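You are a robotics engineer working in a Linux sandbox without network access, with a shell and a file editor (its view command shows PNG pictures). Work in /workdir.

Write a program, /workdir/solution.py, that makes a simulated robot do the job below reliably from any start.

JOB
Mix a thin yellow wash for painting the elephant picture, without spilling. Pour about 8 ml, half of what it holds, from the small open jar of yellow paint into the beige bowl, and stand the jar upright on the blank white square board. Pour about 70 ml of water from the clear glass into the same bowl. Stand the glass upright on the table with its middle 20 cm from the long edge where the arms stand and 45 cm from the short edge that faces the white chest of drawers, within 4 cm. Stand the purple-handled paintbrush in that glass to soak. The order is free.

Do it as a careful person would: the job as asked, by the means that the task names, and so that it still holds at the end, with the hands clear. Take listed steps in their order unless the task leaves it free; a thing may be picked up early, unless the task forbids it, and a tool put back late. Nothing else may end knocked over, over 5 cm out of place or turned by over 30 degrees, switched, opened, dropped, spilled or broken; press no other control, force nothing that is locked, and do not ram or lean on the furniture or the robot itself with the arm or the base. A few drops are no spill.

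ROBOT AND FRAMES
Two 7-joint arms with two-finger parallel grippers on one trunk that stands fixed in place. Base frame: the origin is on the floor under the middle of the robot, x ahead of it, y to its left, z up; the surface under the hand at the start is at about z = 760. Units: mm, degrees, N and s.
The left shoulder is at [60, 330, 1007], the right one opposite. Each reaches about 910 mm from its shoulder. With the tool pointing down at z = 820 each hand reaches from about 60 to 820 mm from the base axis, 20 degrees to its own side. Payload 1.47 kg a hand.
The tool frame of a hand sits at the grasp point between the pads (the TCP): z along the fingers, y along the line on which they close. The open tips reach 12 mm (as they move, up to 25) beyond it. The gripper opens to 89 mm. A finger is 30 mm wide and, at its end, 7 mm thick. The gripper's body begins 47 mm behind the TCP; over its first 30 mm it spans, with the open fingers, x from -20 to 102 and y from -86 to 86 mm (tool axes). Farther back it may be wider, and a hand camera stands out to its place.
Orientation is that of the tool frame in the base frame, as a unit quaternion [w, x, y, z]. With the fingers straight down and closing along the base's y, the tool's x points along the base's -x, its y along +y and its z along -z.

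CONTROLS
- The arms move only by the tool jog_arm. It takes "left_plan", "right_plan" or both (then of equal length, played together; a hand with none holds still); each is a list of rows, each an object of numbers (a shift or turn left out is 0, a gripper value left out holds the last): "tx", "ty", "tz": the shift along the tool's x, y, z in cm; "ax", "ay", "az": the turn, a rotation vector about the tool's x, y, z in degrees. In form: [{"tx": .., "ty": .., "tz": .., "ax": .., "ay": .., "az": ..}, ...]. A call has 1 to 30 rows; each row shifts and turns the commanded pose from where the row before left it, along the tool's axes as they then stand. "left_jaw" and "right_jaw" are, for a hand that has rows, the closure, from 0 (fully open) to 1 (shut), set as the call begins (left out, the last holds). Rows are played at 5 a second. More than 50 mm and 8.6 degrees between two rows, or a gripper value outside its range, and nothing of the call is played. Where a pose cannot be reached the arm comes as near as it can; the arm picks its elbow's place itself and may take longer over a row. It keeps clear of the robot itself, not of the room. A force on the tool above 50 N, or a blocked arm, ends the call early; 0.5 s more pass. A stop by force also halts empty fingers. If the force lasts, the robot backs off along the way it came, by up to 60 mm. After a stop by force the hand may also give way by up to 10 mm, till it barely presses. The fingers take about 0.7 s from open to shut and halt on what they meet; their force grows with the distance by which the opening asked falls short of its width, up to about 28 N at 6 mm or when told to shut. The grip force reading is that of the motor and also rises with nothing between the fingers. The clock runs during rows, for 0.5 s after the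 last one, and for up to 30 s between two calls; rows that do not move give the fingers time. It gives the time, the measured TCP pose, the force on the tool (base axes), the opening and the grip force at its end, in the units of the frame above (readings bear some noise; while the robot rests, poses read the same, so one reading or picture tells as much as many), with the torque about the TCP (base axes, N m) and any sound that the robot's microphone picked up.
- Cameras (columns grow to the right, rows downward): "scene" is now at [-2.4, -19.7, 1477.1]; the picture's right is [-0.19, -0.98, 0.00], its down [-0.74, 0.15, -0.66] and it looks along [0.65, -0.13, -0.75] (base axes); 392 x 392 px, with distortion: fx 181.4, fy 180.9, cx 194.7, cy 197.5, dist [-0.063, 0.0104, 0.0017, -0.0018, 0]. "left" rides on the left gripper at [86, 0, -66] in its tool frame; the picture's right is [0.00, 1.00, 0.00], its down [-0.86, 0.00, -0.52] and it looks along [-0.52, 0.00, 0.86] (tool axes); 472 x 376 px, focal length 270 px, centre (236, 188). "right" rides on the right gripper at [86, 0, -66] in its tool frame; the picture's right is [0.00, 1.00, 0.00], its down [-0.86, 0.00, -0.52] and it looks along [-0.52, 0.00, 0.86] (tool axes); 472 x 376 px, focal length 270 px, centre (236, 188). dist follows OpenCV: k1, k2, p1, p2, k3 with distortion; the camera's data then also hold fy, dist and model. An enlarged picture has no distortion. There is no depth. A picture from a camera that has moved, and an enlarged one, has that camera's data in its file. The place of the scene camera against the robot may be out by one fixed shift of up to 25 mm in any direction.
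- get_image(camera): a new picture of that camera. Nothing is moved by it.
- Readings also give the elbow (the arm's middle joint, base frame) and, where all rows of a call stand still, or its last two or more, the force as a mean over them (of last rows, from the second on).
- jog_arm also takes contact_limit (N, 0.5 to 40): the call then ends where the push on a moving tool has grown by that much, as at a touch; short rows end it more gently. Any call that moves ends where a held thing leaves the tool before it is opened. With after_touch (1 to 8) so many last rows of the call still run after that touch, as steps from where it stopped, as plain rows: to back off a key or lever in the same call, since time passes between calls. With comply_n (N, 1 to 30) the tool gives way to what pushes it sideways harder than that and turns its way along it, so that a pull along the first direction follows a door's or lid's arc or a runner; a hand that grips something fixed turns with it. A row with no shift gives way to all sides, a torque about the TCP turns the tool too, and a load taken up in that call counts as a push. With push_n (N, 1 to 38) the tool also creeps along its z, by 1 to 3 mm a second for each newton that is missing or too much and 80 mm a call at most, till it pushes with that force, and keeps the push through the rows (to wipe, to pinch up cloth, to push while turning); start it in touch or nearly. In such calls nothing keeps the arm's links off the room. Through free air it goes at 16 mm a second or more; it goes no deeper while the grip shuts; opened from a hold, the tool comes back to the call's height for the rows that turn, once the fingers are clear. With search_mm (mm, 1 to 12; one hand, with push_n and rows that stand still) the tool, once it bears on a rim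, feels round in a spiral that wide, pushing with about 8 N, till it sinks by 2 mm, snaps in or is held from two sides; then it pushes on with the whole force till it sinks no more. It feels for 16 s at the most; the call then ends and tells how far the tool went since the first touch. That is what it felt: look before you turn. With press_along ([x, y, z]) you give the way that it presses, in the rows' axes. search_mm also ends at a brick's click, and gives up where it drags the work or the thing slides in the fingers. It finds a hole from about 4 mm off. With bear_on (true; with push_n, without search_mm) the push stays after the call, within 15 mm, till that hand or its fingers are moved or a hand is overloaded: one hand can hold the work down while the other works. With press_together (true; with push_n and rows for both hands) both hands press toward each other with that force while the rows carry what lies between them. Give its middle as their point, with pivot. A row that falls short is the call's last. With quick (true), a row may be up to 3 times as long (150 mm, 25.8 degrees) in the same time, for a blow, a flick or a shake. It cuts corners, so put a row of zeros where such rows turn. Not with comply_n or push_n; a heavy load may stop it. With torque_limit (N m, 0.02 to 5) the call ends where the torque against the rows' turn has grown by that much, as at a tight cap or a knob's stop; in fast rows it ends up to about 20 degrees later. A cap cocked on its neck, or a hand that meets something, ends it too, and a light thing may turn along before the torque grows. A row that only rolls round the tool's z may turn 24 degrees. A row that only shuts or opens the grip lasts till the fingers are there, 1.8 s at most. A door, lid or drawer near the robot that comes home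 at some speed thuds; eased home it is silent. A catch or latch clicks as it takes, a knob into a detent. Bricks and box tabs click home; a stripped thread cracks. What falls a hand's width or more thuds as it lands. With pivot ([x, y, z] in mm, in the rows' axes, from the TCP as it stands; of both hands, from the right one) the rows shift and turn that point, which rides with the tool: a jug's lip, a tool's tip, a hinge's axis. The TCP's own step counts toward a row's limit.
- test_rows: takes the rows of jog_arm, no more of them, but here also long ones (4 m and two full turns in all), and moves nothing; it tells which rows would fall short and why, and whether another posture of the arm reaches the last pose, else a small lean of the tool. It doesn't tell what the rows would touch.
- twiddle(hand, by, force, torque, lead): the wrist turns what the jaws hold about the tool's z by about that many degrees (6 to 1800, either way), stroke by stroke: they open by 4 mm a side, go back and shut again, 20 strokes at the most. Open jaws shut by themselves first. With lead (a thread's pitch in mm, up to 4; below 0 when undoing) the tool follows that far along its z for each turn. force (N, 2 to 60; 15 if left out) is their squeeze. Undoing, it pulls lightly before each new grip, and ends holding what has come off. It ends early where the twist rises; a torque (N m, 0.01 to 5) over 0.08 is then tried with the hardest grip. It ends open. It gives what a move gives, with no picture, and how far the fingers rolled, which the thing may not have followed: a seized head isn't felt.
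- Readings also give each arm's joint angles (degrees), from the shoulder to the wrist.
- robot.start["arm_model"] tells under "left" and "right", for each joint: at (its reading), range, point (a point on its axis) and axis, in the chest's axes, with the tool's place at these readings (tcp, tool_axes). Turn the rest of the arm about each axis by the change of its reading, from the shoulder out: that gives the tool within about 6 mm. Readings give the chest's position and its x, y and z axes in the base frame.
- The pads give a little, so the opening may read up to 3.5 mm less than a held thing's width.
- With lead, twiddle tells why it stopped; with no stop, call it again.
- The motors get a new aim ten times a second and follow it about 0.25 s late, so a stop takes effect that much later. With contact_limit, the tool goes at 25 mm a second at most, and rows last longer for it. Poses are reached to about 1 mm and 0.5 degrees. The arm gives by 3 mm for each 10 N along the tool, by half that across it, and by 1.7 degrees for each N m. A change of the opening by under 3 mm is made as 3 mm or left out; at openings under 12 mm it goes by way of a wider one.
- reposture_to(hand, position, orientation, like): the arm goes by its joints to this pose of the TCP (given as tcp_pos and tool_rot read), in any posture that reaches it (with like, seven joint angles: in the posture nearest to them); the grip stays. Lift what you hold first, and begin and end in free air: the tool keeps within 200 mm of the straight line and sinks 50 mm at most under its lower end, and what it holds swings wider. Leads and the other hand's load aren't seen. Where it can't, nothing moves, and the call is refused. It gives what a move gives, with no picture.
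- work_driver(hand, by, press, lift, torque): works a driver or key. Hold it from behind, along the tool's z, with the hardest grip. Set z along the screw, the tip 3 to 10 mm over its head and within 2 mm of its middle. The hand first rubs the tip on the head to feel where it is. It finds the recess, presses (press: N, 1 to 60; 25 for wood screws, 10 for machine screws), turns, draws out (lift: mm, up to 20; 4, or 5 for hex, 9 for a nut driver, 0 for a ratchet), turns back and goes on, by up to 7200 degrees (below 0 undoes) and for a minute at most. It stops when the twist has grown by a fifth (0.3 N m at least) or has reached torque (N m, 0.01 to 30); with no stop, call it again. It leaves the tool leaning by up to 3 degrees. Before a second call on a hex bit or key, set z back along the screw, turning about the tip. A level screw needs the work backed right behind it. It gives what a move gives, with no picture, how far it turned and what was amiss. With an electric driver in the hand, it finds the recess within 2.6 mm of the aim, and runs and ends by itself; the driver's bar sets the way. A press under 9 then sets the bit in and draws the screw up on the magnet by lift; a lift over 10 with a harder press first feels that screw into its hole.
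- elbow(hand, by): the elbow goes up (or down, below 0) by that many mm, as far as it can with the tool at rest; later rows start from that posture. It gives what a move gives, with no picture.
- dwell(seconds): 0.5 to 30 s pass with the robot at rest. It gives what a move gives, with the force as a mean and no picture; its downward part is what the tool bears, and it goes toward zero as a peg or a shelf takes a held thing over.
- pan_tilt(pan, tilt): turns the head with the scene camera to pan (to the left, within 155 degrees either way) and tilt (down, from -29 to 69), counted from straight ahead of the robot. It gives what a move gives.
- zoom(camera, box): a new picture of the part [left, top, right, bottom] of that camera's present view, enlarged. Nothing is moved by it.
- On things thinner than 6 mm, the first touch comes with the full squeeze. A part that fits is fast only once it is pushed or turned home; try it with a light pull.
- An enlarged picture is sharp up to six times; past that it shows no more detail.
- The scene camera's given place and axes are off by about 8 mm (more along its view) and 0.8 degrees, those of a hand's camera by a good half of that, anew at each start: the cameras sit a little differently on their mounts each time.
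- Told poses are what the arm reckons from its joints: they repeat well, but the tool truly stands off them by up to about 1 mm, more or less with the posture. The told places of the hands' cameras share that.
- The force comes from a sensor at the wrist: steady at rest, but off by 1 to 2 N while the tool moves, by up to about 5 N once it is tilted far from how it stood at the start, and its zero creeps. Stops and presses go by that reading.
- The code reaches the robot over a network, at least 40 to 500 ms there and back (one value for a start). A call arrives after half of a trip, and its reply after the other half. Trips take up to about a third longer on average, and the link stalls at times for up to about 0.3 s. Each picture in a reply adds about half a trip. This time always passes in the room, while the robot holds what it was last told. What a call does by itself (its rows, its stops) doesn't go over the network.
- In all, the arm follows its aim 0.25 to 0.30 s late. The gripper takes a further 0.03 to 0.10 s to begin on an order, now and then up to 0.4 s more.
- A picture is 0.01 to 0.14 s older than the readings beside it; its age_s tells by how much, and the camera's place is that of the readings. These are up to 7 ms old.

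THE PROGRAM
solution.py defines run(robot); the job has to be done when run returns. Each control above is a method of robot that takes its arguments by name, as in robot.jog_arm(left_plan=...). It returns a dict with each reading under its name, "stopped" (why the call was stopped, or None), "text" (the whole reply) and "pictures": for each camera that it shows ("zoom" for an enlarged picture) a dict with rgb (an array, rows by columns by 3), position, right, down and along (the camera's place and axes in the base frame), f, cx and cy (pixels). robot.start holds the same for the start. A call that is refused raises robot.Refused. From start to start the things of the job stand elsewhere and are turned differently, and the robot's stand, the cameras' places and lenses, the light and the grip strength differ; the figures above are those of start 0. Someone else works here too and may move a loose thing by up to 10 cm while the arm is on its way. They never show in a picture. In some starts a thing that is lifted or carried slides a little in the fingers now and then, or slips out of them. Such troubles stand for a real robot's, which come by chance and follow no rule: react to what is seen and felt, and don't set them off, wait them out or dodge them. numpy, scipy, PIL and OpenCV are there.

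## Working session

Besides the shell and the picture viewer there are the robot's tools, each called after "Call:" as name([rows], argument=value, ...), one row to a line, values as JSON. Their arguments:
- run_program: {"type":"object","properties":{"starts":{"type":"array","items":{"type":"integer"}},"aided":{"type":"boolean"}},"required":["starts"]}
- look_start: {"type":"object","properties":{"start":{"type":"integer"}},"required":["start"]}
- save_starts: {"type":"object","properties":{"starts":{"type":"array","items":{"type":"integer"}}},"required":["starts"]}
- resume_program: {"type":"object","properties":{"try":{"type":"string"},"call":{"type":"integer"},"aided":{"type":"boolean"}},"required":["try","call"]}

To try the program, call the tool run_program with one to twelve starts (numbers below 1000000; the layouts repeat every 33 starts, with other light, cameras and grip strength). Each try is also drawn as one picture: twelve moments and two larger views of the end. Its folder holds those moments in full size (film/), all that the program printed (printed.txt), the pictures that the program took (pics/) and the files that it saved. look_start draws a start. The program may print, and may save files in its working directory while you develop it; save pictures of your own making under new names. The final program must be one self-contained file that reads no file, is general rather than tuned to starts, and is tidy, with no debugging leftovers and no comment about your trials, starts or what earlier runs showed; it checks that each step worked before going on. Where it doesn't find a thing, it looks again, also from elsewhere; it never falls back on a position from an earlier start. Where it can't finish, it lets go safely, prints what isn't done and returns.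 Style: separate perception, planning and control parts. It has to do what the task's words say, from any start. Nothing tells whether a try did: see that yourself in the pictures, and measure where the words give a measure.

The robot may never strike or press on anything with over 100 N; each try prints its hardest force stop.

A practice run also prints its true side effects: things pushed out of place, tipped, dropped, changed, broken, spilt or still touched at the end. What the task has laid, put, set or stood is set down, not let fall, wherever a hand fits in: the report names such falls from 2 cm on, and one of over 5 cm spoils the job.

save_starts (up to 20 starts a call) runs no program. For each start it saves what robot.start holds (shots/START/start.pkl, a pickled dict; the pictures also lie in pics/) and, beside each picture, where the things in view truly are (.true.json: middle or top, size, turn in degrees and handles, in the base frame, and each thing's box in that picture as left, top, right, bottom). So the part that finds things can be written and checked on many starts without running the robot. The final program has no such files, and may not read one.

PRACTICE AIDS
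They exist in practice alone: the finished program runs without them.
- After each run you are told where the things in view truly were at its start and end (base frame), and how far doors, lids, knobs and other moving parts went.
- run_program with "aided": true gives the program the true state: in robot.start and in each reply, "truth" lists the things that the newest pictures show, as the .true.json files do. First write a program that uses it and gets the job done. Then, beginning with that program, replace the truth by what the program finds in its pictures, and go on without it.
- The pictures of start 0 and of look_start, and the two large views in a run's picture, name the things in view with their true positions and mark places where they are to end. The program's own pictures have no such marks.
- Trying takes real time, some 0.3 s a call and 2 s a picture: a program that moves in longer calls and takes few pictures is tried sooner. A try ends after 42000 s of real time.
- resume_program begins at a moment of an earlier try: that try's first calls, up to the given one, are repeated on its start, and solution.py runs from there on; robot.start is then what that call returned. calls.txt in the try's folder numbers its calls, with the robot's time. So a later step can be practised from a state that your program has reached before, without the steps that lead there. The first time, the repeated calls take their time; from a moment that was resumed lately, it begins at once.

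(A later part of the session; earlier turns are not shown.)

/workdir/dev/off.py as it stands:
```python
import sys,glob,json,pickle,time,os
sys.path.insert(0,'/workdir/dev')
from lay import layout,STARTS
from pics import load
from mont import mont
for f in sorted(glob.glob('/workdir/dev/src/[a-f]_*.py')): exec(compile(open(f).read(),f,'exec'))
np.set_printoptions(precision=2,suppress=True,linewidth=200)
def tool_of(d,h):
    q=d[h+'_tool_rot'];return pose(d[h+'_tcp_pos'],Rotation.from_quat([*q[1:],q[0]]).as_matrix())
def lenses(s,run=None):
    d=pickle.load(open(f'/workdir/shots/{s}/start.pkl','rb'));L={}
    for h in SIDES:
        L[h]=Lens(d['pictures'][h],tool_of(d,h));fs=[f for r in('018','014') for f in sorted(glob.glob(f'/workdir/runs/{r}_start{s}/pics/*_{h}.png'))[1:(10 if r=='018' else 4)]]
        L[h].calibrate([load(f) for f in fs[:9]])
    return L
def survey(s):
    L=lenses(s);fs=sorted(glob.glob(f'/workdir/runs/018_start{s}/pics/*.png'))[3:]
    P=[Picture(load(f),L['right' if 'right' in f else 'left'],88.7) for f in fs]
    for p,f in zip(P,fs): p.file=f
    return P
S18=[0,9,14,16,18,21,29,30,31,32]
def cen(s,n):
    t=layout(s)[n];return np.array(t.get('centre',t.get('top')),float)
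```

```bash
cd /workdir && cat dev/src/a_head.py dev/src/b_camera.py dev/src/d_fit.py
```

```text
"""Mixes a thin yellow wash: paint and water go into the bowl, the jar onto the board,
the glass to its place on the table and the brush into the glass.

Units are mm, degrees, N, s and ml. Poses are 4 x 4 matrices in the robot's base frame.
"""
import math
from contextlib import suppress
from dataclasses import dataclass, replace
from functools import lru_cache, partial, reduce

import cv2
import numpy as np
from scipy import ndimage
from scipy.optimize import brentq, least_squares
from scipy.spatial import cKDTree
from scipy.spatial.transform import Rotation

PAINT_WANTED, WATER_WANTED = 8.0, 70.0
GLASS_FROM_CORNER = (200.0, 450.0, 0.0)

TABLE = 760.0
UP = np.array([0.0, 0.0, 1.0])
SIDES = ("left", "right")


# ----------------------------------------------------------------------------------------
# Geometry
# ----------------------------------------------------------------------------------------

def unit(vector):
    vector = np.asarray(vector, float)
    return vector / np.linalg.norm(vector, axis=-1, keepdims=True)


def wrap(angle):
    return (angle + 180.0) % 360.0 - 180.0


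def heading(yaw):
    return np.array([math.cos(math.radians(yaw)), math.sin(math.radians(yaw)), 0.0])


def bearing(vector):
    return math.degrees(math.atan2(vector[1], vector[0]))


def lean(axis):
    """Angle between an axis and the vertical."""
    return math.degrees(math.acos(np.clip(unit(axis)[2], -1.0, 1.0)))


def apart(a, b):
    """Distance between two places as seen from above."""
    return float(np.hypot(a[0] - b[0], a[1] - b[1]))


def at_height(place, z):
    return np.array([place[0], place[1], z], float)


def pose(position=(0.0, 0.0, 0.0), axes=np.eye(3)):
    matrix = np.eye(4)
    matrix[:3, :3] = axes
    matrix[:3, 3] = position
    return matrix


def rotation(vector):
    return Rotation.from_rotvec(vector, degrees=True).as_matrix()


def rotation_vector(axes):
    return Rotation.from_matrix(axes).as_rotvec(degrees=True)


def tilted(position, yaw, tilt=0.0):
    """A frame whose x points along yaw and whose z is tipped that way from the vertical."""
    a, t = math.radians(yaw), math.radians(tilt)
    ca, sa, ct, st = math.cos(a), math.sin(a), math.cos(t), math.sin(t)
    return pose(position, [[ca * ct, -sa, ca * st], [sa * ct, ca, sa * st], [-st, 0.0, ct]])


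def hand_pose(position, yaw, pitch):
    """A tool pose with the fingers along yaw, pitch below the level, and the camera on top."""
    return tilted(position, yaw, pitch) @ pose(axes=[[0, 0, 1], [0, -1, 0], [1, 0, 0]])


def frame_along(position, z_axis, y_hint):
    z_axis = unit(z_axis)
    x_axis = unit(np.cross(y_hint, z_axis))
    return pose(position, np.column_stack([x_axis, np.cross(z_axis, x_axis), z_axis]))


def moved(matrix, shift):
    return pose(matrix[:3, 3] + shift, matrix[:3, :3])


def apply(matrix, points):
    return np.asarray(points, float) @ np.swapaxes(matrix[..., :3, :3], -1, -2) + (
        matrix[..., None, :3, 3] if matrix.ndim > 2 else matrix[:3, 3])


def gap(a, b):
    """Distance and angle between two poses, or between two stacks of poses."""
    cosine = (np.sum(a[..., :3, :3] * b[..., :3, :3], axis=(-1, -2)) - 1.0) / 2.0
    return (np.linalg.norm(a[..., :3, 3] - b[..., :3, 3], axis=-1),
            np.degrees(np.arccos(np.clip(cosine, -1.0, 1.0))))


def between(a, b, shares):
    """Poses at these shares of the straight way from a to b; a and b may be stacks."""
    turn = rotation_vector(np.swapaxes(a[..., :3, :3], -1, -2) @ b[..., :3, :3])
    poses = np.array([a] * len(shares))
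    for matrix, share in zip(poses, shares):
        matrix[..., :3, :3] = a[..., :3, :3] @ rotation(turn * share)
        matrix[..., :3, 3] += (b[..., :3, 3] - a[..., :3, 3]) * share
    return poses


def circle(centre, axis, radius, count=72):
    angles = np.linspace(0.0, 2.0 * math.pi, count, endpoint=False)
    flat = np.column_stack([np.cos(angles), np.sin(angles), np.zeros(count)])
    hint = (0.0, 1.0, 0.0) if abs(unit(axis)[1]) < 0.9 else (1.0, 0.0, 0.0)
    return apply(frame_along(centre, axis, hint), radius * flat)

# ----------------------------------------------------------------------------------------
# Perception: cameras
# ----------------------------------------------------------------------------------------

NOMINAL_MOUNT = pose((86.0, 0.0, -65.5), unit([[0, 1, 0], [-0.856, 0, -0.517], [-0.517, 0, 0.856]]).T)
FULL_OPENING = 89.0


def camera_frame(raw):
    axes = np.column_stack([raw["right"], raw["down"], raw["along"]])
    return pose(raw["position"], Rotation.from_matrix(axes).as_matrix())


def sample(image, pixels):
    """Interpolated image values at these pixels; NaN outside the image."""
    pixels = np.asarray(pixels, np.float32)
    flat = np.nan_to_num(pixels.reshape(-1, 2), nan=-9.0).clip(-9.0, 9999.0)
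    grid = np.resize(flat, (len(flat) // 1024 + 1, 1024, 2))
    values = cv2.remap(image, grid, None, cv2.INTER_LINEAR, borderValue=(math.nan,) * 4)
    return values.reshape((-1,) + image.shape[2:])[:len(flat)].reshape(pixels.shape[:-1] + image.shape[2:])


def fingertip(opening):
    """How far the fingertips reach beyond the TCP."""
    return float(np.interp(opening, [0.0, 22.0, 32.0, 50.0, 70.0, 89.0], [25.3, 25.0, 24.0, 22.0, 18.0, 12.0]))


class Lens:
    """A hand camera: where it truly sits on its gripper, and what it takes for white."""

    def __init__(self, raw, tool):
        self.bias = raw["position"] - (tool @ NOMINAL_MOUNT)[:3, 3]
        self.mount = NOMINAL_MOUNT
        self.focal = raw["f"]
        self.size = np.array(raw["rgb"].shape[1::-1], float)
        self.centre = np.array([raw["cx"], raw["cy"]]) - 0.5
        self.white = np.ones(3, np.float32)

    def pixels(self, mount, points):
        local = apply(np.linalg.inv(mount), points)
        return self.centre + self.focal * local[..., :2] / local[..., 2:]

    def finger_edges(self, mount):
        """Pixels on the outline of the open fingers, and the outward direction at each."""
        places, normals = [], []
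        for side in (-1.0, 1.0):
            for start, end, inside, count in (
                    ((-10.0, 44.2, 11.67), (10.0, 44.2, 11.67), (0.0, 44.2, 0.0), 10),
                    ((-14.23, 44.2, 5.0), (-14.23, 44.2, -17.0), (0.0, 44.2, 0.0), 10),
                    ((16.22, 50.78, 7.0), (16.22, 50.78, -2.0), (16.22, 44.2, 0.0), 6),
                    ((16.22, 47.28, 10.3), (16.22, 49.58, 10.3), (16.22, 44.2, 0.0), 3)):
                points = np.vstack([np.linspace(start, end, count), inside]) * (1.0, side, 1.0)
                pixels = self.pixels(mount, points)
                normal = unit(pixels[-2] - pixels[0])[::-1] * (1.0, -1.0)
                places.append(pixels[:-1])
                normals.append(np.tile(normal * np.sign(normal @ (pixels[0] - pixels[-1])), (count, 1)))
        return np.vstack(places), np.vstack(normals)

    def calibrate(self, raws):
        """Fits the mount to the dark, open fingers and the white point to the brightest pale areas."""
        stack = np.array([raw["rgb"] for raw in raws], np.float32)
        colours = stack[:, ::4, ::4].reshape(-1, 3)
        colours = colours[(colours.max(axis=1) < 245) & (colours.min(axis=1) > 0.75 * colours.max(axis=1))]
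        white = np.median(colours[colours.min(axis=1) >= np.percentile(colours.min(axis=1), 50)], axis=0)
        self.white = (white / white.mean()).astype(np.float32)
        brightest = stack.max(axis=(0, 3))

        def mount_for(offset):
            return NOMINAL_MOUNT @ pose(offset[:3], rotation(offset[3:]))

        background = (cv2.GaussianBlur(brightest, (0, 0), 1.0) > 70).astype(np.float32)
        steps = np.arange(-30.0, 31.0, 1.5)
        shifts = np.stack(np.meshgrid(steps, steps), axis=-1).reshape(-1, 1, 2)
        trials = []
        for depth in np.arange(-15.0, 15.1, 1.5):
            places, normals = self.finger_edges(mount_for([0, 0, depth, 0, 0, 0]))
            scores = np.nansum(sample(background, places + 2.5 * normals + shifts)
                               - sample(background, places - 2.5 * normals + shifts), axis=1)
            trials.append((scores.max(), *(-0.4 * shifts[scores.argmax(), 0]), depth))
        offset = np.r_[max(trials)[1:], 0.0, 0.0, 0.0]
        for reach in (6.0, 4.0, 3.0):
            places, normals = self.finger_edges(mount_for(offset))
            profiles = sample(brightest, places[:, None] + np.arange(-reach, reach + 0.1, 0.25)[:, None] * normals[:, None])
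            dark, light = np.median(profiles[:, :4], axis=1), np.median(profiles[:, -4:], axis=1)
            shares = np.clip((profiles - dark[:, None]) / np.maximum(light - dark, 1.0)[:, None], 0.0, 1.0)
            edges = places + normals * (reach - 0.25 * (shares.sum(axis=1, keepdims=True) - 0.5))
            good = light - dark > 35
            if good.sum() < 30:
                return

            def misfit(trial):
                across = np.sum((self.finger_edges(mount_for(trial))[0] - edges) * normals, axis=1)
                return np.r_[across[good] / 0.25, trial[:3] / 4.0, trial[3:] / 0.35]

            offset = least_squares(misfit, offset, loss="soft_l1").x
        self.mount = mount_for(offset)


class Picture:
    """A hand camera's picture, in colour measures that hold under any light; the fingers are NaN."""

    def __init__(self, raw, lens, opening):
        self.tool = moved(camera_frame(raw), -lens.bias) @ np.linalg.inv(NOMINAL_MOUNT)
        self.frame = self.tool @ lens.mount
        self.eye = self.frame[:3, 3]
        self.focal = raw["f"]
        self.centre = np.array([raw["cx"], raw["cy"]]) - 0.5
        logs = np.log(raw["rgb"].astype(np.float32) / lens.white + 12.0)
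        fingers = np.zeros(logs.shape[:2], np.uint8)
        for side in (-1.0, 1.0):
            corners = [(x, side * (opening / 2.0 + y), z) for x in (-16.0, 17.0) for y, z in (
                (-1.0, fingertip(opening) + 1.0), (9.0, fingertip(opening) + 1.0), (-1.0, -35.0), (40.0, -35.0))]
            outline = self.project(apply(self.tool, corners)).clip(-20000, 20000)
            cv2.fillConvexPoly(fingers, cv2.convexHull(outline.astype(np.int32)), 1)
        self.light_with_fingers = logs.mean(axis=2)
        logs[fingers > 0] = np.nan
        red, green, blue = cv2.split(logs)
        self.colour = cv2.merge([(red + green + blue) / 3.0, red - green, (red + green) / 2.0 - blue])
        self.light, self.redness, self.yellowness = np.moveaxis(self.colour, 2, 0)

    def project(self, points):
        local = apply(np.linalg.inv(self.frame), np.reshape(points, (-1, 3))).reshape(np.shape(points))
        return self.centre + self.focal * local[..., :2] / np.maximum(local[..., 2:], 1e-3)

    def rays(self, pixels):
        flat = (np.asarray(pixels, float) - self.centre) / self.focal
        return np.concatenate([flat, np.ones_like(flat[..., :1])], axis=-1) @ self.frame[:3, :3].T

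    def on_plane(self, pixels, point, normal=UP):
        rays = self.rays(pixels)
        return self.eye + rays * (((point - self.eye) @ normal) / (rays @ normal))[..., None]

    def at(self, image, points):
        """The image's values at these points of the room, worked out in parts to save memory."""
        parts = np.array_split(points, min(len(points), np.size(points) // 200000 + 1))
        return np.concatenate([sample(image, self.project(part)) for part in parts])

    def grain(self, point):
        """The size of a pixel at this point."""
        return float(np.linalg.norm(point - self.eye) / self.focal)


# ----------------------------------------------------------------------------------------
# Perception: close measurements of the glass, the jar, the paint and the brush
# ----------------------------------------------------------------------------------------

GLASS_DEPTH, GLASS_MOUTH_RADIUS, GLASS_TAPER = 76.0, 33.9, 0.062
JAR_MOUTH_RADIUS = 9.25
BOWL_FLOOR = 8.0
POOL_DEPTH_TO_WIDTH = 0.088


def glass_inner_radius(depth):
    return GLASS_MOUTH_RADIUS - GLASS_TAPER * depth


def ridge(before, on, after):
    """How much darker or lighter a line is than both of its sides."""
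    return np.nan_to_num(np.maximum(np.minimum(before, after) - on, on - np.maximum(before, after)))


def trace_ring(picture, ring, reach):
    """Where a thin line runs near this ring: pixels, directions across the line, and which were found."""
    pixels = picture.project(ring)
    across = unit(np.roll(pixels, -1, axis=0) - np.roll(pixels, 1, axis=0))[:, ::-1] * (1.0, -1.0)
    grain = picture.grain(ring.mean(axis=0))
    offsets = np.linspace(-reach, reach, 61) / grain
    width = max(2.0, 1.6 / grain)
    smooth = cv2.GaussianBlur(picture.light_with_fingers, (5, 5), 0.8)
    depth = ridge(*(sample(smooth, pixels[:, None] + (offsets + shift)[:, None] * across[:, None])
                    for shift in (-width, 0.0, width))) * np.exp(-0.5 * (offsets * grain / reach) ** 2)
    best = depth.argmax(axis=1)
    found = (depth.max(axis=1) > 0.025) & (best > 0) & (best < len(offsets) - 1)
    return pixels + offsets[best, None] * across, across, found


def fit_rim(picture, guess, leeway):
    """Shifts a frame at the middle of the glass's rim onto the picture; also gives the share of the rim seen."""
    ring = circle(guess[:3, 3], guess[:3, 2], GLASS_RADIUS, 120)
    grain = picture.grain(guess[:3, 3])

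    def distances(shift, pixels, across, found):
        return np.sum((picture.project(ring + shift) - pixels) * across, axis=1)[found] * grain

    shift = np.zeros(3)
    for reach in (6.0, 4.0, 2.0, 1.5):
        trace = trace_ring(picture, ring + shift, reach)
        shift = least_squares(lambda trial: np.r_[distances(trial, *trace) * 4.0 / reach, trial / leeway],
                              shift, loss="cauchy").x
    return moved(guess, shift), float(np.sum(np.abs(distances(shift, *trace)) < 0.6) / len(ring))


def find_held_rim(picture, expected):
    """A rough frame for the glass's rim: the expected one if it fits, else wherever it has slid to between the fingers."""
    rim, seen = fit_rim(picture, expected, (4.0, 4.0, 6.0))
    if seen > 0.58 and gap(rim, expected)[0] < 6.0:
        return rim
    light = cv2.GaussianBlur(picture.light_with_fingers, (0, 0), 1.0)
    shifts = np.mgrid[-20:21, 0:1, -34:9].reshape(3, -1).T
    trials = []
    for tilt in np.arange(-24.0, 25.0, 3.0):
        ring = circle(np.zeros(3), tilted(np.zeros(3), 0.0, tilt)[:3, 2], 1.0, 90)
        lines = ridge(*(picture.at(light, apply(expected, shifts[:, None] + (GLASS_RADIUS + shift) * ring))
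                        for shift in (-1.6, 0.0, 1.6)))
        scores = np.tanh(np.maximum(lines, 0.0) / 0.25).mean(axis=1) - abs(tilt) / 300.0
        trials.append((scores.max(), tilt, *shifts[scores.argmax()]))
    _, tilt, *shift = max(trials)
    return expected @ tilted(shift, 0.0, tilt)


def fit_water(picture, rim):
    """The middle of the water's bluish surface below this rim, and how clear its edge is."""
    warmth = cv2.GaussianBlur(picture.redness + 0.5 * picture.yellowness + 0.15 * picture.light, (5, 5), 0.8)
    flat = circle(np.zeros(3), UP, 1.0, 60).astype(np.float32)
    middle = rim[:3, 3] - 44.0 * rim[:3, 2]
    for step, across, down in ((1.0, 12, 26), (0.25, 5, 8)):
        middles = middle + step * np.mgrid[-across:across + 1, -across:across + 1, -down:down + 1].reshape(3, -1).T
        radii = np.float32(glass_inner_radius(np.linalg.norm(middles - rim[:3, 3], axis=1)))[:, None, None]
        inside, outside = (picture.at(warmth, np.float32(middles)[:, None] + (radii + shift) * flat) for shift in (-0.8, 0.8))
        scores = np.nan_to_num(np.clip(outside - inside, -0.12, 0.12)).mean(axis=1) / 0.12
        middle = middles[scores.argmax()]
    return middle, float(scores.max())


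def measure_glass(picture, guess, leeway):
    """From a picture taken above it: a frame at the glass's rim and the water's level below it, or None."""
    glass = guess
    for _ in range(2):
        rim, seen = fit_rim(picture, glass, leeway)
        water, clearness = fit_water(picture, rim)
        glass = frame_along(rim[:3, 3], rim[:3, 3] - water, guess[:3, 1])
    if seen < 0.5 or clearness < 0.45:
        return None
    return glass, float(np.linalg.norm(glass[:3, 3] - water))


def patches(mask, least):
    """The pixels of each connected patch of a mask, with its holes filled."""
    labels, _ = ndimage.label(ndimage.binary_fill_holes(mask))
    sizes = np.bincount(labels.ravel())
    return [np.argwhere(labels == label)[:, ::-1] for label in np.flatnonzero(sizes >= least) if label]


def measure_jar(picture, guess, reach):
    """The middle of the jar's mouth, a brown disc in a yellow ring; its size tells how far away it is."""
    mouths = []
    for pixels in patches(ndimage.binary_opening(is_brown(picture.colour)), 20):
        middle = pixels.mean(axis=0)
        ray = unit(picture.rays(middle))
        spread = picture.on_plane(pixels, picture.eye + ray, ray)
        wide, narrow = 2.0 * np.linalg.svd(spread - spread.mean(axis=0), compute_uv=False)[:2] / math.sqrt(len(pixels))
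        mouth = picture.eye + ray * JAR_MOUTH_RADIUS / wide
        ring = picture.at(picture.colour, circle(mouth, ray, JAR_MOUTH_RADIUS + 1.8))
        off = mouth - guess
        if (narrow > 0.7 * wide and is_yellow(ring).mean() > 0.35 and np.linalg.norm(np.cross(off, ray)) < reach
                and abs(off @ ray) < 15.0 + 0.15 * np.linalg.norm(guess - picture.eye)):
            mouths.append(mouth)
    return min(mouths, key=lambda mouth: np.linalg.norm(mouth - guess), default=None)


def measure_paint(picture, bowl):
    """The paint in the bowl, from the area of its pool without the pale film around it."""
    view = TopView(at_height(bowl, TABLE + BOWL_FLOOR), 0.65 * BOWL_RADIUS, 0.4)
    colour = view.colours([picture])[0]
    yellow = is_yellow(colour)
    if yellow.sum() < 100:
        return 0.0
    thick = yellow & (colour[..., 2] > 0.83 * np.percentile(colour[yellow, 2], 70))
    area = max(map(len, patches(ndimage.binary_opening(thick, iterations=4), 1)), default=0) * view.step ** 2
    return area * POOL_DEPTH_TO_WIDTH * math.sqrt(4.0 * area / math.pi) / 1000.0


def measure_held_brush(picture, expected):
    """The brush's frame, from a picture taken at its side while it can only have slid in its upright plane."""
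    middle = apply(expected, (0.0, 0.0, BRUSH_LENGTH - HANDLE_LENGTH / 2.0))
    ends = find_handle([picture], frame_along(middle, expected[:3, 1], expected[:3, 2]), 50.0, 0.45)
    if ends is None:
        return None
    lower, upper = sorted(ends, key=lambda end: end @ expected[:3, 2])
    along = unit(upper - lower)
    return frame_along(lower - (BRUSH_LENGTH - HANDLE_LENGTH) * along, along, expected[:3, 1])


def measure_standing_brush(picture, glass):
    """From a picture taken above the glass: the yaw toward which the brush leans in it, or None."""
    ends = find_handle([picture], pose(glass), 70.0, 0.35)
    if ends is None:
        return None
    inner, outer = sorted(ends, key=partial(apart, glass))
    return bearing(outer - inner) if apart(inner, glass) < 0.75 * GLASS_RADIUS and apart(outer, glass) < 140.0 else None


def free_grips(picture, brush):
    """Distances from the lying brush's tip at which to take it, those with the plainest ground for the fingers first."""
    across, along = np.meshgrid(np.r_[-21:-7, 8:22], np.arange(-18, 19))

    def cost(distance):
        ground = picture.at(picture.colour, apply(brush, np.dstack([0.0 * across, across, along + distance])))
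        return np.nan_to_num(ground.std(axis=(0, 1)) @ (1.0, 3.0, 1.5), nan=1.0) + abs(distance - 135.0) / 200.0

    return sorted(np.arange(115.0, 156.0, 10.0), key=cost)
```

```bash
cd /workdir && cat dev/src/f_plan.py dev/src/g_hand.py
```

```text
# ----------------------------------------------------------------------------------------
# Planning: grasps, pours and routes
# ----------------------------------------------------------------------------------------

TRANSIT, BRUSH_TRANSIT = TABLE + 240.0, TABLE + 330.0
STAND_OFF, SAG = 120.0, 12.0
BRUSH_OPENING, BRUSH_LEAN = 22.0, 32.0
TRUNK = np.linspace((0.0, 0.0, 900.0), (0.0, 0.0, 1500.0), 7)


@dataclass(frozen=True)
class Vessel:
    """A thing to pour from. Its frame sits in the middle of its mouth, with z along it."""

    name: str
    radius: float
    lip: float
    height: float
    opening: float
    widths: tuple
    safe_tilt: float
    last_tilt: float

    def grip(self, pitch):
        """The tool's pose in this frame for the deepest grasp that clears both the table and the palm."""
        sine, cosine = math.sin(math.radians(pitch)), math.cos(math.radians(pitch))
        short = min(11.0, self.radius / 2.0)
        depth = min(self.height - 7.0 - fingertip(2.0 * self.radius) * sine - 15.0 * cosine,
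                    (40.0 - (self.radius - short) * cosine) / sine)
        return hand_pose((-short, 0.0, -depth), 0.0, pitch)

    def held_shape(self, hold):
        """The gripper with this vessel in it, in the tool's frame."""
        rings = [circle((0.0, 0.0, -self.height), UP, share * self.radius, 12) for share in (0.5, 1.0)]
        return np.vstack([gripper_points(2.0 * self.radius), apply(np.linalg.inv(hold), np.vstack(rings))])


JAR = Vessel("jar", JAR_RADIUS, 12.0, JAR_HEIGHT, 50.0, (20.0, 36.0), 45.0, 120.0)
GLASS = Vessel("glass", GLASS_RADIUS + 1.0, GLASS_RADIUS, GLASS_HEIGHT, FULL_OPENING, (60.0, 76.0), 30.0, 75.0)


def water_at_level(level):
    """The water in the upright glass when its surface is this far below the rim."""
    depths = np.linspace(level, GLASS_DEPTH, 50)
    return float(np.mean(math.pi * glass_inner_radius(depths) ** 2) * (GLASS_DEPTH - level) / 1000.0)


def water_at_tilt(tilt):
    """The most water that the glass holds at this tilt."""
    depths = (np.arange(100) + 0.5) * GLASS_DEPTH / 100.0
    radii = glass_inner_radius(depths)
    angles = np.arccos(np.clip((GLASS_MOUTH_RADIUS - depths / math.tan(math.radians(tilt))) / radii, -1.0, 1.0))
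    return float(np.mean(radii ** 2 * (angles - np.sin(angles) * np.cos(angles))) * GLASS_DEPTH / 1000.0)


def tilt_that_leaves(water):
    return brentq(lambda tilt: water_at_tilt(tilt) - np.clip(water, 15.0, 200.0), 5.0, 85.0)


def viewpoint(target, yaw, elevation, distance):
    """The tool's pose at which its camera looks along yaw and down by elevation at the target."""
    axes = hand_pose(np.zeros(3), yaw, elevation - 31.1)[:3, :3]
    eye = target - distance * tilted(np.zeros(3), yaw, elevation)[:3, 0]
    return pose(eye - axes @ NOMINAL_MOUNT[:3, 3], axes)


def raised_to(tool, z):
    return moved(tool, max(0.0, z - tool[2, 3]) * UP)


class Pour:
    """The tool's poses while a vessel tips about its lip over the bowl, as low as the room allows."""

    PAST_MIDDLE = 5.0

    def __init__(self, vessel, hold, bowl, yaw, relief):
        self.yaw = yaw
        self.lip = at_height(bowl, TABLE + BOWL_HEIGHT) + self.PAST_MIDDLE * heading(yaw)
        self.lip_to_tool = pose((-vessel.lip, 0.0, 0.0)) @ hold
        self.tilts = np.arange(0.0, vessel.last_tilt + 1.0, 5.0)
        wall = np.radians(np.maximum(85.0 - self.tilts, 0.0))
        overhang = np.minimum(vessel.height * np.cos(wall), BOWL_RADIUS + self.PAST_MIDDLE + 4.0)
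        self.heights = np.maximum(overhang * np.tan(wall), 10.0) + np.interp(self.tilts, (0.0, 25.0, 45.0), (30.0, 20.0, 6.0))
        lift = relief.shortfall(self.poses(self.tilts), gripper_points(2.0 * vessel.radius))
        self.heights += ndimage.uniform_filter1d(ndimage.maximum_filter1d(lift, 3), 3)
        self.approach = moved(self.poses([0.0])[0], -STAND_OFF * heading(yaw))

    def poses(self, tilts):
        return [tilted(self.lip + np.interp(tilt, self.tilts, self.heights) * UP, self.yaw, tilt) @ self.lip_to_tool
                for tilt in tilts]

    def sweep(self, first, last):
        return self.poses(np.linspace(first, last, math.ceil(abs(last - first) / 5.0) + 1))


@dataclass
class Leg:
    """One stage of a plan: the carry that leads to it and the tool's poses in it."""

    carry: list
    poses: list
    yaw: float
    cost: float


@dataclass
class Plan:
    """The stages chosen so far; hold is the tool's pose in the frame of the thing that it holds."""

    tool: np.ndarray
    hold: np.ndarray
    track: np.ndarray
    cost: float = 0.0
    legs: tuple = ()

    def route(self):
        return [tool for leg in self.legs for tool in leg.carry + leg.poses]


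class Planner:
    """Chooses one arm's grasps and routes, stage by stage, so that the later stages stay within reach."""

    def __init__(self, kinematics, room, other_bones, without=()):
        self.kinematics = kinematics
        self.others = cKDTree(np.vstack([np.reshape(other_bones, (-1, 3)), TRUNK]))
        self.tight, self.near, self.wide = (Relief(room.points(without), margin) for margin in (4.0, 12.0, 24.0))

    def crowding(self, tracks):
        """A cost for postures near the other arm or the trunk, or with the wrist low over things or the elbow far back."""
        bones = self.kinematics.bones(tracks)[..., 2:, :]
        distance = self.others.query(bones, distance_upper_bound=280.0)[0].min(axis=(1, 2))
        low = (self.wide.heights[self.wide.cells(bones[..., :-2, :])] - bones[..., :-2, 2]).max(axis=(1, 2))
        behind = np.maximum(0.0, -bones[..., 0].min(axis=(1, 2))) / 100.0
        return np.where((distance < 170.0) | (low > -35.0), np.inf, np.maximum(0.0, 7.0 - distance / 40.0) + behind)

    def nearness(self, tools, shape):
        """A cost for poses at which the shape comes near other things; infinite where it would touch."""
        tight, near, wide = (relief.shortfall(tools, shape).max() for relief in (self.tight, self.near, self.wide))
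        return math.inf if tight > 8.0 else tight + min(1.5, near / 10.0) + min(0.5, wide / 40.0)

    def carry(self, start, end, shape):
        """Up, across and down from one pose to another, no higher than what lies between requires."""
        length, angle = gap(start, end)
        path = between(moved(start, -SAG * UP), moved(end, -SAG * UP), np.linspace(0, 1, int(length / 15 + angle / 6) + 2))
        rise = self.wide.shortfall(path, shape).max() * UP
        return [moved(start, rise), moved(end, rise), end]

    def starts(self, tools, holds, costs):
        """Plans that begin at these poses, in each posture that reaches them."""
        if not len(tools):
            return []
        joints, index = self.kinematics.postures(np.array(tools), (-35.0, 0.0, 35.0))
        return [Plan(tools[i], holds[i], posture[None], costs[i]) for posture, i in zip(joints, index)]

    def search(self, plans, *stages):
        """The best plans that lead through all the stages, best first; stage(planner, plan) gives the legs to try."""
        for stage, width in zip(stages, (80, 16, 10)):
            options = [(plan, leg) for plan in plans for leg in stage(self, plan) if leg.cost < math.inf]
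            if not options:
                return []
            tracks, costs = self.kinematics.follow(np.array([plan.track[-1] for plan, _ in options]),
                                                   np.array([leg.carry + leg.poses for _, leg in options]))
            costs += self.crowding(tracks[:, ::2]) + [plan.cost + leg.cost for plan, leg in options]
            plans = [Plan(leg.poses[-1], plan.hold, np.vstack([plan.track, track]), cost, plan.legs + (leg,))
                     for (plan, leg), track, cost in zip(options, tracks, costs) if cost < math.inf]
            plans = sorted(plans, key=lambda plan: plan.cost)[:width]
        return plans

    def posture_for(self, tools):
        """The first of these poses that is easily reached, with a posture for it; None if there is none."""
        plans = self.starts(tools, tools, 0.15 * np.arange(len(tools)))
        plans = self.search(plans, lambda _, plan: [Leg([], [plan.tool], 0.0, abs(plan.track[0, 4]) / 300.0)])
        return (plans[0].tool, plans[0].track[0]) if plans else None

    def yaws(self, place, spread, step):
        return bearing(place - self.kinematics.shoulder) + np.arange(-spread, spread + 1.0, step)

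    def grasp_vessel(self, vessel, frame, *later):
        """Plans whose first leg goes from above down to a grasp of the vessel at this frame."""
        def grasp(_, plan):
            yaw = bearing(plan.tool[:3, 2])
            upright = tilted(frame[:3, 3], yaw)
            tool = frame_along(frame[:3, 3], frame[:3, 2], upright[:3, 1]) @ plan.hold
            hover = moved(tool, (42.0 - plan.hold[2, 3]) * frame[:3, 2])
            lifted = moved(upright @ plan.hold, 35.0 * UP)
            cost = self.nearness([hover, tool, lifted], gripper_points(vessel.opening))
            yield Leg([hover], [tool, lifted], yaw, cost)

        options = [(yaw, pitch) for yaw in self.yaws(frame[:3, 3], 60.0, 10.0) for pitch in range(30, 56, 5)]
        tools = [hand_pose(at_height(frame[:3, 3], TRANSIT), yaw, pitch) for yaw, pitch in options]
        return self.search(self.starts(tools, [vessel.grip(pitch) for _, pitch in options],
                                       [(pitch - 30.0) / 25.0 for _, pitch in options]), grasp, *later)

    def pours(self, plan, vessel, bowl):
        shape = vessel.held_shape(plan.hold)
        for yaw in self.yaws(bowl, 120.0, 20.0):
            if abs(wrap(yaw - bearing(plan.tool[:3, 2]))) < 165.0:
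                pour = Pour(vessel, plan.hold, bowl, yaw, self.near)
                carry = self.carry(plan.tool, pour.approach, shape)
                poses = pour.poses(vessel.last_tilt * np.array([0.0, 0.5, 1.0, 0.5, 0.0])) + [pour.approach]
                blocked = self.near.shortfall([pour.approach], shape)[0] > 0.0
                yield Leg(carry, poses, yaw, math.inf if blocked else pour.heights[-4] / 60.0 + carry[0][2, 3] / 150.0 - 5.5)

    def set_downs(self, plan, vessel, places):
        """Ways to stand the vessel on one of these places; the first place is the best."""
        shape = vessel.held_shape(plan.hold)
        for yaw in bearing(plan.tool[:3, 2]) + np.arange(-160.0, 161.0, 20.0):
            for place in places:
                tool = tilted(place + vessel.height * UP, yaw) @ plan.hold
                above = moved(tool, 60.0 * UP)
                cost = self.nearness([tool, above], gripper_points(vessel.opening)) + self.nearness([moved(tool, 4.0 * UP)], shape)
                if cost < math.inf:
                    approach = moved(above, -STAND_OFF * heading(yaw))
                    approach = moved(approach, self.wide.shortfall([approach], shape)[0] * UP)
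                    yield Leg(self.carry(plan.tool, approach, shape), [above, tool, raised_to(tool, TRANSIT - 40.0), above],
                              yaw, cost + apart(place, places[0]) / 10.0)
                    break

    def grasp_brush(self, brush, distances, glass):
        """Plans that go down over the brush's handle, at one of these distances from its tip, if the arm also reaches the glass."""
        def grasp(_, plan):
            tool = brush @ plan.hold
            hover = moved(tool, 45.0 * UP)
            yield Leg([hover], [tool, hover], 0.0, self.nearness([moved(tool, 12.0 * UP), hover], gripper_points(BRUSH_OPENING)))

        tools = [hand_pose(at_height(apply(brush, (0.0, 0.0, distance)), TABLE + fingertip(BRUSH_OPENING)),
                           bearing(brush[:3, 2]), 90.0) for distance in distances]
        plans = self.search(self.starts([raised_to(tool, TRANSIT) for tool in tools],
                                        [np.linalg.inv(brush) @ tool for tool in tools], 0.5 * np.arange(len(tools))), grasp)
        return [replace(plan, cost=plan.cost + later.cost) for plan in plans[:1] for later in self.insertions(glass, plan.hold)[:1]]

    def insertions(self, glass, hold):
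        """Plans that begin high over the glass and lower the brush into it."""
        def lower(_, plan):
            yaw = bearing(plan.tool[:3, 2])
            poses = insertion_poses(glass, yaw, hold)
            yield Leg([plan.tool, poses[0]], poses[1:], yaw, self.nearness(poses, gripper_points(BRUSH_OPENING)))

        tools = [raised_to(insertion_poses(glass, yaw, hold)[0], BRUSH_TRANSIT) for yaw in np.arange(-180.0, 180.0, 20.0)]
        return self.search(self.starts(tools, [hold] * len(tools), np.zeros(len(tools))), lower)

    def watch(self, target, yaw):
        """A pose and a posture from which to see the upright plane along yaw through the target, or None."""
        views = [(abs(turn) / 40.0 + abs(elevation - 35.0) / 25.0, viewpoint(target, yaw + side + turn, elevation, distance))
                 for side in (-90.0, 90.0) for turn in (-40.0, -20.0, 0.0, 20.0, 40.0)
                 for elevation in (35.0, 48.0) for distance in (330.0, 400.0)]
        views = [(cost, tool) for cost, tool in views if tool[2, 3] >= TRANSIT - 20.0]
        plans = self.search(self.starts([tool for _, tool in views], [None] * len(views), [cost for cost, _ in views]),
                            lambda _, plan: [Leg([], [plan.tool], 0.0, 0.0)])
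        return (plans[0].tool, plans[0].track[0]) if plans else None


def insertion_poses(glass, yaw, hold):
    """Tool poses with the brush's tip over the glass, in its mouth and at its floor, and for backing away."""
    tips = (glass + 45.0 * UP, glass + 8.0 * UP, glass - (GLASS_DEPTH - 3.0) * UP - 18.0 * heading(yaw))
    poses = [tilted(tip, yaw, BRUSH_LEAN) @ hold for tip in tips]
    return poses + [poses[-1] @ pose((0.0, 0.0, -70.0))]

# ----------------------------------------------------------------------------------------
# Control: the arms
# ----------------------------------------------------------------------------------------

class Trouble(Exception):
    """A step did not go as planned."""


class Refusal(Trouble):
    """The robot would not begin a move."""


class Slipped(Trouble):
    """The held thing has left the fingers."""


@dataclass
class Load:
    """What a hand holds: the tool's pose in the thing's frame and at the grasp, and the opening that frees it."""

    name: str
    hold: np.ndarray
    origin: np.ndarray
    opening: float


class Hand:
    """One arm with its gripper and camera."""

    ROWS_PER_SECOND, ROWS_PER_CALL = 5.0, 28
    REST_JOINTS = np.array([-60.0, -10.0, 0.0, 100.0, 0.0, 80.0, 0.0])

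    def __init__(self, robot, side):
        start = robot.start
        self.robot, self.side = robot, side
        self.kinematics = Kinematics(start["arm_model"][side],
                                     pose(start["chest position"], np.array(start["chest axes"]).T))
        self.read(start)
        self.lens = Lens(start["pictures"][side], self.tool)
        self.load = None
        self.rest = self.kinematics.forward(self.REST_JOINTS[None])[0][0]

    def read(self, reply):
        w, x, y, z = reply[f"{self.side}_tool_rot"]
        self.tool = pose(reply[f"{self.side}_tcp_pos"], Rotation.from_quat([x, y, z, w]).as_matrix())
        self.joints = np.array(reply[f"{self.side}_joint angles"], float)
        self.opening = reply[f"{self.side}_gripper_width"]

    def call(self, control, **arguments):
        """Runs a control; tells whether it ended at an expected touch."""
        try:
            reply = getattr(self.robot, control)(**arguments)
        except self.robot.Refused as refusal:
            raise Refusal(f"the {self.side} arm refused a move: {refusal}") from refusal
        self.read(reply)
        stop = reply["stopped"] or ""
        if self.load and ("left the tool" in stop or self.opening < 2.0):
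            raise Slipped(f"the {self.load.name} slipped out of the fingers")
        if stop and "contact_limit" not in arguments:
            raise Trouble(f"the {self.side} arm stopped: {stop}")
        return bool(stop)

    def rows(self, poses):
        """The argument that takes this hand through these poses, one to a row."""
        steps = np.linalg.inv([self.tool, *poses[:-1]]) @ poses
        values = np.hstack([steps[:, :3, 3] / 10.0, rotation_vector(steps[:, :3, :3])]).tolist()
        return {f"{self.side}_plan": [dict(zip(("tx", "ty", "tz", "ax", "ay", "az"), row)) for row in values]}

    def reaches(self, poses):
        """Asks the robot whether the arm gets through these poses; of a very long way, the first part counts."""
        path = np.array([self.tool, *poses])
        lengths, angles = map(np.cumsum, gap(path[:-1], path[1:]))
        try:
            reply = self.robot.test_rows(**self.rows(path[1:][(lengths < 3900.0) & (angles < 700.0)]))
        except self.robot.Refused:
            return False
        return "every row is in reach" in reply["text"]

    def play(self, poses, **options):
        """Goes through these poses, one to a row, and rests on the last."""
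        if self.call("jog_arm", **self.rows([*poses, poses[-1], poses[-1]]), **options):
            return True
        length, angle = gap(self.tool, poses[-1])
        if length > 10.0 or angle > 5.0:
            raise Trouble(f"the {self.side} arm fell short of a pose")
        return False

    def glide(self, *goals, speed=110.0, turn_rate=28.0, **options):
        """Goes smoothly through these poses; tells whether a touch ended the way early."""
        path = np.array([self.tool, *goals])
        lengths, angles = gap(path[:-1], path[1:])
        if lengths.sum() < 0.7 and angles.sum() < 0.5:
            return False
        times = np.r_[0.0, np.cumsum(np.maximum(lengths / speed, angles / turn_rate) + 1e-6)]
        rows = max(2, math.ceil(times[-1] * self.ROWS_PER_SECOND * math.pi / 2.0))
        calls = math.ceil(rows / self.ROWS_PER_CALL)
        eased = (1.0 - np.cos(np.linspace(0.0, math.pi, math.ceil(rows / calls) + 1)[1:])) / 2.0
        for call in range(calls):
            marks = np.interp((call + eased) / calls * times[-1], times, np.arange(len(path)))
            legs = np.minimum(marks.astype(int), len(path) - 2)
            if self.play([between(path[leg], path[leg + 1], [mark - leg])[0] for leg, mark in zip(legs, marks)], **options):
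                return True
        return False

    def follow(self, goals, **options):
        """Goes to each of these poses in turn, coming to rest at each."""
        for goal in goals:
            self.glide(goal, **options)

    def feel(self, goal, speed, slack):
        """Goes gently to a pose, unless something holds it up; a touch sooner than slack is tried twice."""
        for _ in range(4):
            before = self.tool
            if not self.glide(goal, speed=speed, contact_limit=3.5):
                return False
            if gap(self.tool, goal)[0] < slack or gap(self.tool, before)[0] < 2.0:
                break
        return True

    def lower_onto(self, tool):
        """Feels its way down to where the tool is expected to bear on something; tells whether it does."""
        self.glide(moved(tool, 28.0 * UP), speed=45.0)
        return self.feel(moved(tool, -14.0 * UP), 12.0, 18.0)

    def release(self):
        load, self.load = self.load, None
        self.jaws(load.opening)

    def let_go(self):
        """Lowers whatever is still in the fingers until it bears on something, and opens them."""
        load, self.load = self.load, None
        try:
            if self.opening > 2.0:
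                self.feel(pose(at_height(self.tool[:3, 3], TABLE), self.tool[:3, :3]), 15.0, 0.0)
        finally:
            self.jaws(load.opening)

    def take_back(self):
        """Levels the load and carries it back to where it was picked up."""
        origin, above = self.load.origin, raised_to(self.tool, TRANSIT)
        turn = rotation((bearing(self.tool[:3, 1]) - bearing(origin[:3, 1])) * UP)
        self.follow([above, pose(above[:3, 3], turn @ origin[:3, :3]), raised_to(origin, TRANSIT), moved(origin, 35.0 * UP)])

    def jaws(self, opening):
        if abs(opening - self.opening) > 2.0:
            self.call("jog_arm", **{f"{self.side}_plan": [{"tx": 0.0}] * 7,
                                    f"{self.side}_jaw": 1.0 - opening / FULL_OPENING})

    def wait(self, seconds):
        self.call("dwell", seconds=seconds)

    def swing(self, tool, joints):
        """Goes to a pose and a posture by the joints or, where the robot refuses that, straight to the pose."""
        if np.abs(self.joints - joints).max() > 3.0:
            x, y, z, w = Rotation.from_matrix(tool[:3, :3]).as_quat().tolist()
            try:
                self.call("reposture_to", hand=self.side, position=tool[:3, 3].tolist(), orientation=[w, x, y, z],
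                          like=joints.tolist())
            except Refusal:
                if not self.reaches([tool]):
                    raise
        self.glide(tool)

    def travel(self, tool, joints):
        """Takes the empty hand to a pose and a posture, well above the things on the table."""
        self.glide(raised_to(self.tool, TRANSIT), speed=150.0)
        self.jaws(FULL_OPENING)
        try:
            self.swing(tool, joints)
        except Refusal:
            self.swing(self.rest, self.REST_JOINTS)
            self.swing(tool, joints)

    def park(self):
        if gap(self.tool, self.rest)[0] > 20.0:
            self.travel(self.rest, self.REST_JOINTS)

    def snapshot(self):
        return self.robot.get_image(camera=self.side)["pictures"][self.side]

    def picture(self):
        return Picture(self.snapshot(), self.lens, self.opening)

    def close_up(self, point, radius):
        """An enlarged picture of what lies within this radius of a point."""
        lens, local = self.lens, apply(np.linalg.inv(self.tool), point)
        half = lens.size * np.clip(radius * lens.focal / apply(np.linalg.inv(lens.mount), local)[2] / lens.size[1], 0.09, 0.5)
        middle = np.clip(lens.pixels(lens.mount, local), half, lens.size - half)
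        reply = self.robot.zoom(camera=self.side, box=[*(middle - half).tolist(), *(middle + half).tolist()])
        return Picture(reply["pictures"]["zoom"], lens, self.opening)
```

```bash
cd /workdir && cat dev/src/z_dev.py dev/cal.py dev/rl.py dev/build.sh dev/ev.py; ls runs/026_start50; wc runs/026_start*/log.txt
```

```text
# ---- DEV ONLY ----
import time as _time, traceback as _tb, json as _json, pickle as _pickle, sys as _sys
_LOG, _MOV = open("log.txt", "w"), open("moves.txt", "w")
_T = {"clock": 0.0, "truth": {}, "pics": 2, "calls": 0}
_NAMES = dict(jar='paint jar', glass='rinsing glass', bowl='bead bowl', board='blank board', brush='flat paintbrush')
np.set_printoptions(precision=1, suppress=True, linewidth=220)


def _fmt(v):
    if isinstance(v, np.ndarray):
        return f"{v[:3, 3]}z{np.round(v[:3, 2], 2).tolist()}" if v.shape == (4, 4) else str(v) if v.size < 10 else f"array{v.shape}"
    if isinstance(v, float): return f"{v:.2f}"
    if isinstance(v, Hand): return v.side
    if isinstance(v, Vessel): return v.name
    if isinstance(v, Plan): return f"Plan(cost {v.cost:.1f} yaws {[round(l.yaw) for l in v.legs]} pitch {90 - lean(-v.legs[0].poses[0][:3, 2]) if v.legs else 0:.0f} q6 {abs(v.track[:, 5]).min():.0f})"
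    if isinstance(v, (tuple, list)): return "(" + ", ".join(map(_fmt, v[:5])) + ")"
    if isinstance(v, (str, int, bool, type(None), dict)): return str(v)
    return type(v).__name__


def _log(*a):
    print(f"[{_T['clock']:6.1f} c{_T['calls']} p{_T['pics']}]", *a, file=_LOG, flush=True)


class _Robot:
    def __init__(self, robot):
        self._r, self.start, self.Refused = robot, robot.start, robot.Refused

    def __getattr__(self, name):
        def call(**kw):
            _T["calls"] += 1
            try: r = getattr(self._r, name)(**kw)
            except self.Refused as e:
                _log("  REFUSED", name, {k: np.round(v, 2).tolist() if k != "hand" else v for k, v in kw.items() if "plan" not in k}, e)
                _T["calls"] -= 1
                raise
            side = kw.get("hand") or ("left" if "left_plan" in kw else "right" if "right_plan" in kw else None)
            if side and "left_tcp_pos" in r:
                print(_T["calls"], r["clock"], name, side, r[side + "_tcp_pos"], np.round(r[side + "_joint angles"]), r[side + "_gripper_width"], r[side + "_force"],
                      r["text"].split("\n")[0][:200] if "short" in r["text"] else "", file=_MOV, flush=True)
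            _T["clock"] = r.get("clock", _T["clock"])
            _T["pics"] += len(r.get("pictures") or {})
            for t in r.get("truth") or []:
                if t["name"] != "paint jar" or t is [u for u in r["truth"] if u["name"] == "paint jar"][0] and (
                        "paint jar" not in _T["truth"] or t["size"] == _T["truth"]["paint jar"]["size"]): _T["truth"][t["name"]] = t
            if name == "test_rows" and "every row" not in r["text"]: _log("  TEST", r["text"][:400].replace("\n", " | "))
            if r.get("stopped"): _log("  STOP", name, r["stopped"][-90:])
            return r
        return call


def _watch(owner, name):
    old = owner[name] if isinstance(owner, dict) else getattr(owner, name)

    def new(*a, **k):
        args = a if isinstance(owner, dict) else a[1:]
        try:
            r = old(*a, **k)
        except Exception as e:
            _log(name, _fmt(args), "RAISED", repr(e))
            raise
        extra = ""
        for x in args:
            key = x.name if isinstance(x, Vessel) else x
            if isinstance(key, str) and _NAMES.get(key) in _T["truth"]:
                t = _T["truth"][_NAMES[key]]
                extra = f" | true {t.get('centre', t.get('top'))} tilt {t.get('tilt')}"
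            if isinstance(x, Hand) and x.load: extra += f" w {x.opening} hold {_fmt(x.load.hold)}"
        _log(name, _fmt(args), "->", _fmt(r), extra)
        return r
    if isinstance(owner, dict): owner[name] = new
    else: setattr(owner, name, new)


for _o, _ns in ((Scout, "survey measure locate"), (Hand, "reaches"), (Job, "choose way_on pick_up check_hold look_ahead bring_to_bowl pour_paint pour_water set_down pick_up_brush stand_brush paint_is_done water_is_done brush_is_done make_safe"),
                (globals(), "measure_paint measure_glass measure_jar tilt_that_leaves find_table_corner measure_held_brush measure_standing_brush free_grips")):
    for _n in _ns.split():
        if isinstance(_o, dict) and _n in _o or hasattr(_o, _n): _watch(_o, _n)


def run(robot):
    t0 = _time.process_time()
    job = Job(_Robot(robot))
    try:
        print("undone", job.run())
    except Exception:
        _tb.print_exc(file=_LOG); _LOG.flush()
        print("CRASH", _tb.format_exc()[-400:])
    _pickle.dump(dict(places=job.room.places, clutter=job.room.clutter, goal=job.room.glass_goal,
                      lenses={h.side: vars(h.lens) for h in job.hands}), open("state.pkl", "wb"))
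    print(f"paint {job.paint:.1f} water {job.water:.0f} clock {_T['clock']:.0f} calls {_T['calls']} pics {_T['pics']} cpu {_time.process_time() - t0:.0f}")

def run(robot):
    job = Job(_Robot(robot))
    job.scout.survey()
    room = job.room
    room.clutter = np.vstack([room.clutter, circle(room.places["bowl"], UP, 60.0)])
    spots = [np.array([x, y, 801.0]) for x in (330.0, 380.0, 430.0) for y in np.arange(-150.0, 200.0, 25.0)]
    room.places["bowl"] = max(spots, key=lambda p: min(apart(p, q) for q in (room.places["bowl"], room.glass_goal, room.places["board"])))
    globals()["find_bowl"] = lambda pictures, centre, reach: centre
    job.do_water()
    before = job.water
    job.scout.locate("glass")
    print(f"first {job.first_water:.1f} in hand {before:.1f} hover left {room.water:.1f}")
exec(open('/workdir/dev/off.py').read())
import re
def state(run):
    st=pickle.load(open(f'/workdir/runs/{run}/state.pkl','rb'));L={}
    for h in SIDES:
        L[h]=Lens.__new__(Lens);vars(L[h]).update(st['lenses'][h])
    return st,L
def files(run): return sorted(glob.glob(f'/workdir/runs/{run}/pics/*.png'),key=lambda f:int(os.path.basename(f).split('_')[0]))[3:]
def pic(run,p,side=None,w=88.7):
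    """p = the log's p-number of the picture"""
    f=files(run)[p-3];side=side or ('left' if 'left' in os.path.basename(f) else 'right')
    P=Picture(load(f),state(run)[1][side],w);P.file=f;return P
def show_colour(c):
    l,r,y=(np.nan_to_num(c[...,i]) for i in range(3));g=l+y/3-r/2
    return (np.exp(np.dstack([l-2*y/3,g,g+r]))-12).clip(0,255).astype('uint8')
#!/bin/sh
cd /workdir
if [ "$1" = dev ]; then cat dev/src/[a-z]_*.py > solution.py; else cat dev/src/[a-y]_*.py > solution.py; fi
python3 -c "import ast;ast.parse(open('/workdir/solution.py').read())" && wc -l solution.py
"""events of runs: anything unusual in log.txt"""
import sys,glob,re
for d in sorted(glob.glob(f'/workdir/runs/{sys.argv[1]}_start*/log.txt')):
    o=[]
    for l in open(d):
        t=re.match(r'\[\s*([\d.]+) c(\d+) p(\d+)\]\s+(.*)',l)
        if not t: o.append(l.strip()[:100]);continue
        b=t[4];tag=f'{float(t[1]):.0f}s/p{t[3]} '
        if 'RAISED' in b and not any(b.split('RAISED')[1][:40] in x for x in o[-1:]): o.append(tag+b.split('(')[0]+b.split('RAISED')[1][:90])
        elif b.startswith(('REFUSED','TEST')): o.append(tag+b[:30])
        elif b.startswith(('measure','choose','find_table')) and '-> None' in b: o.append(tag+b[:28].split('[')[0]+'None')
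        elif b.startswith(('check_hold','look_ahead')) and '-> False' in b: o.append(tag+b[:110])
        elif b.startswith('pick_up (') : o.append(re.sub(r'pick_up \((\w+), (\w+)\) -> \((\w)\w+, (\w)\w+\).*',r'\1-\3\4',b))
        elif b.startswith('measure_paint'): o.append(b.split('->')[1].strip())
        elif b.startswith('pick_up_brush'): o.append('brush-'+b.split('-> ')[1][0])
    print(d.split('/')[-2][4:],'; '.join(o))
calls.txt
film
film.png
log.txt
moves.txt
pics
printed.txt
solution.py
   33   727  4382 runs/026_start35/log.txt
   33   714  4354 runs/026_start46/log.txt
   33   728  4392 runs/026_start50/log.txt
   99  2169 13128 total
```

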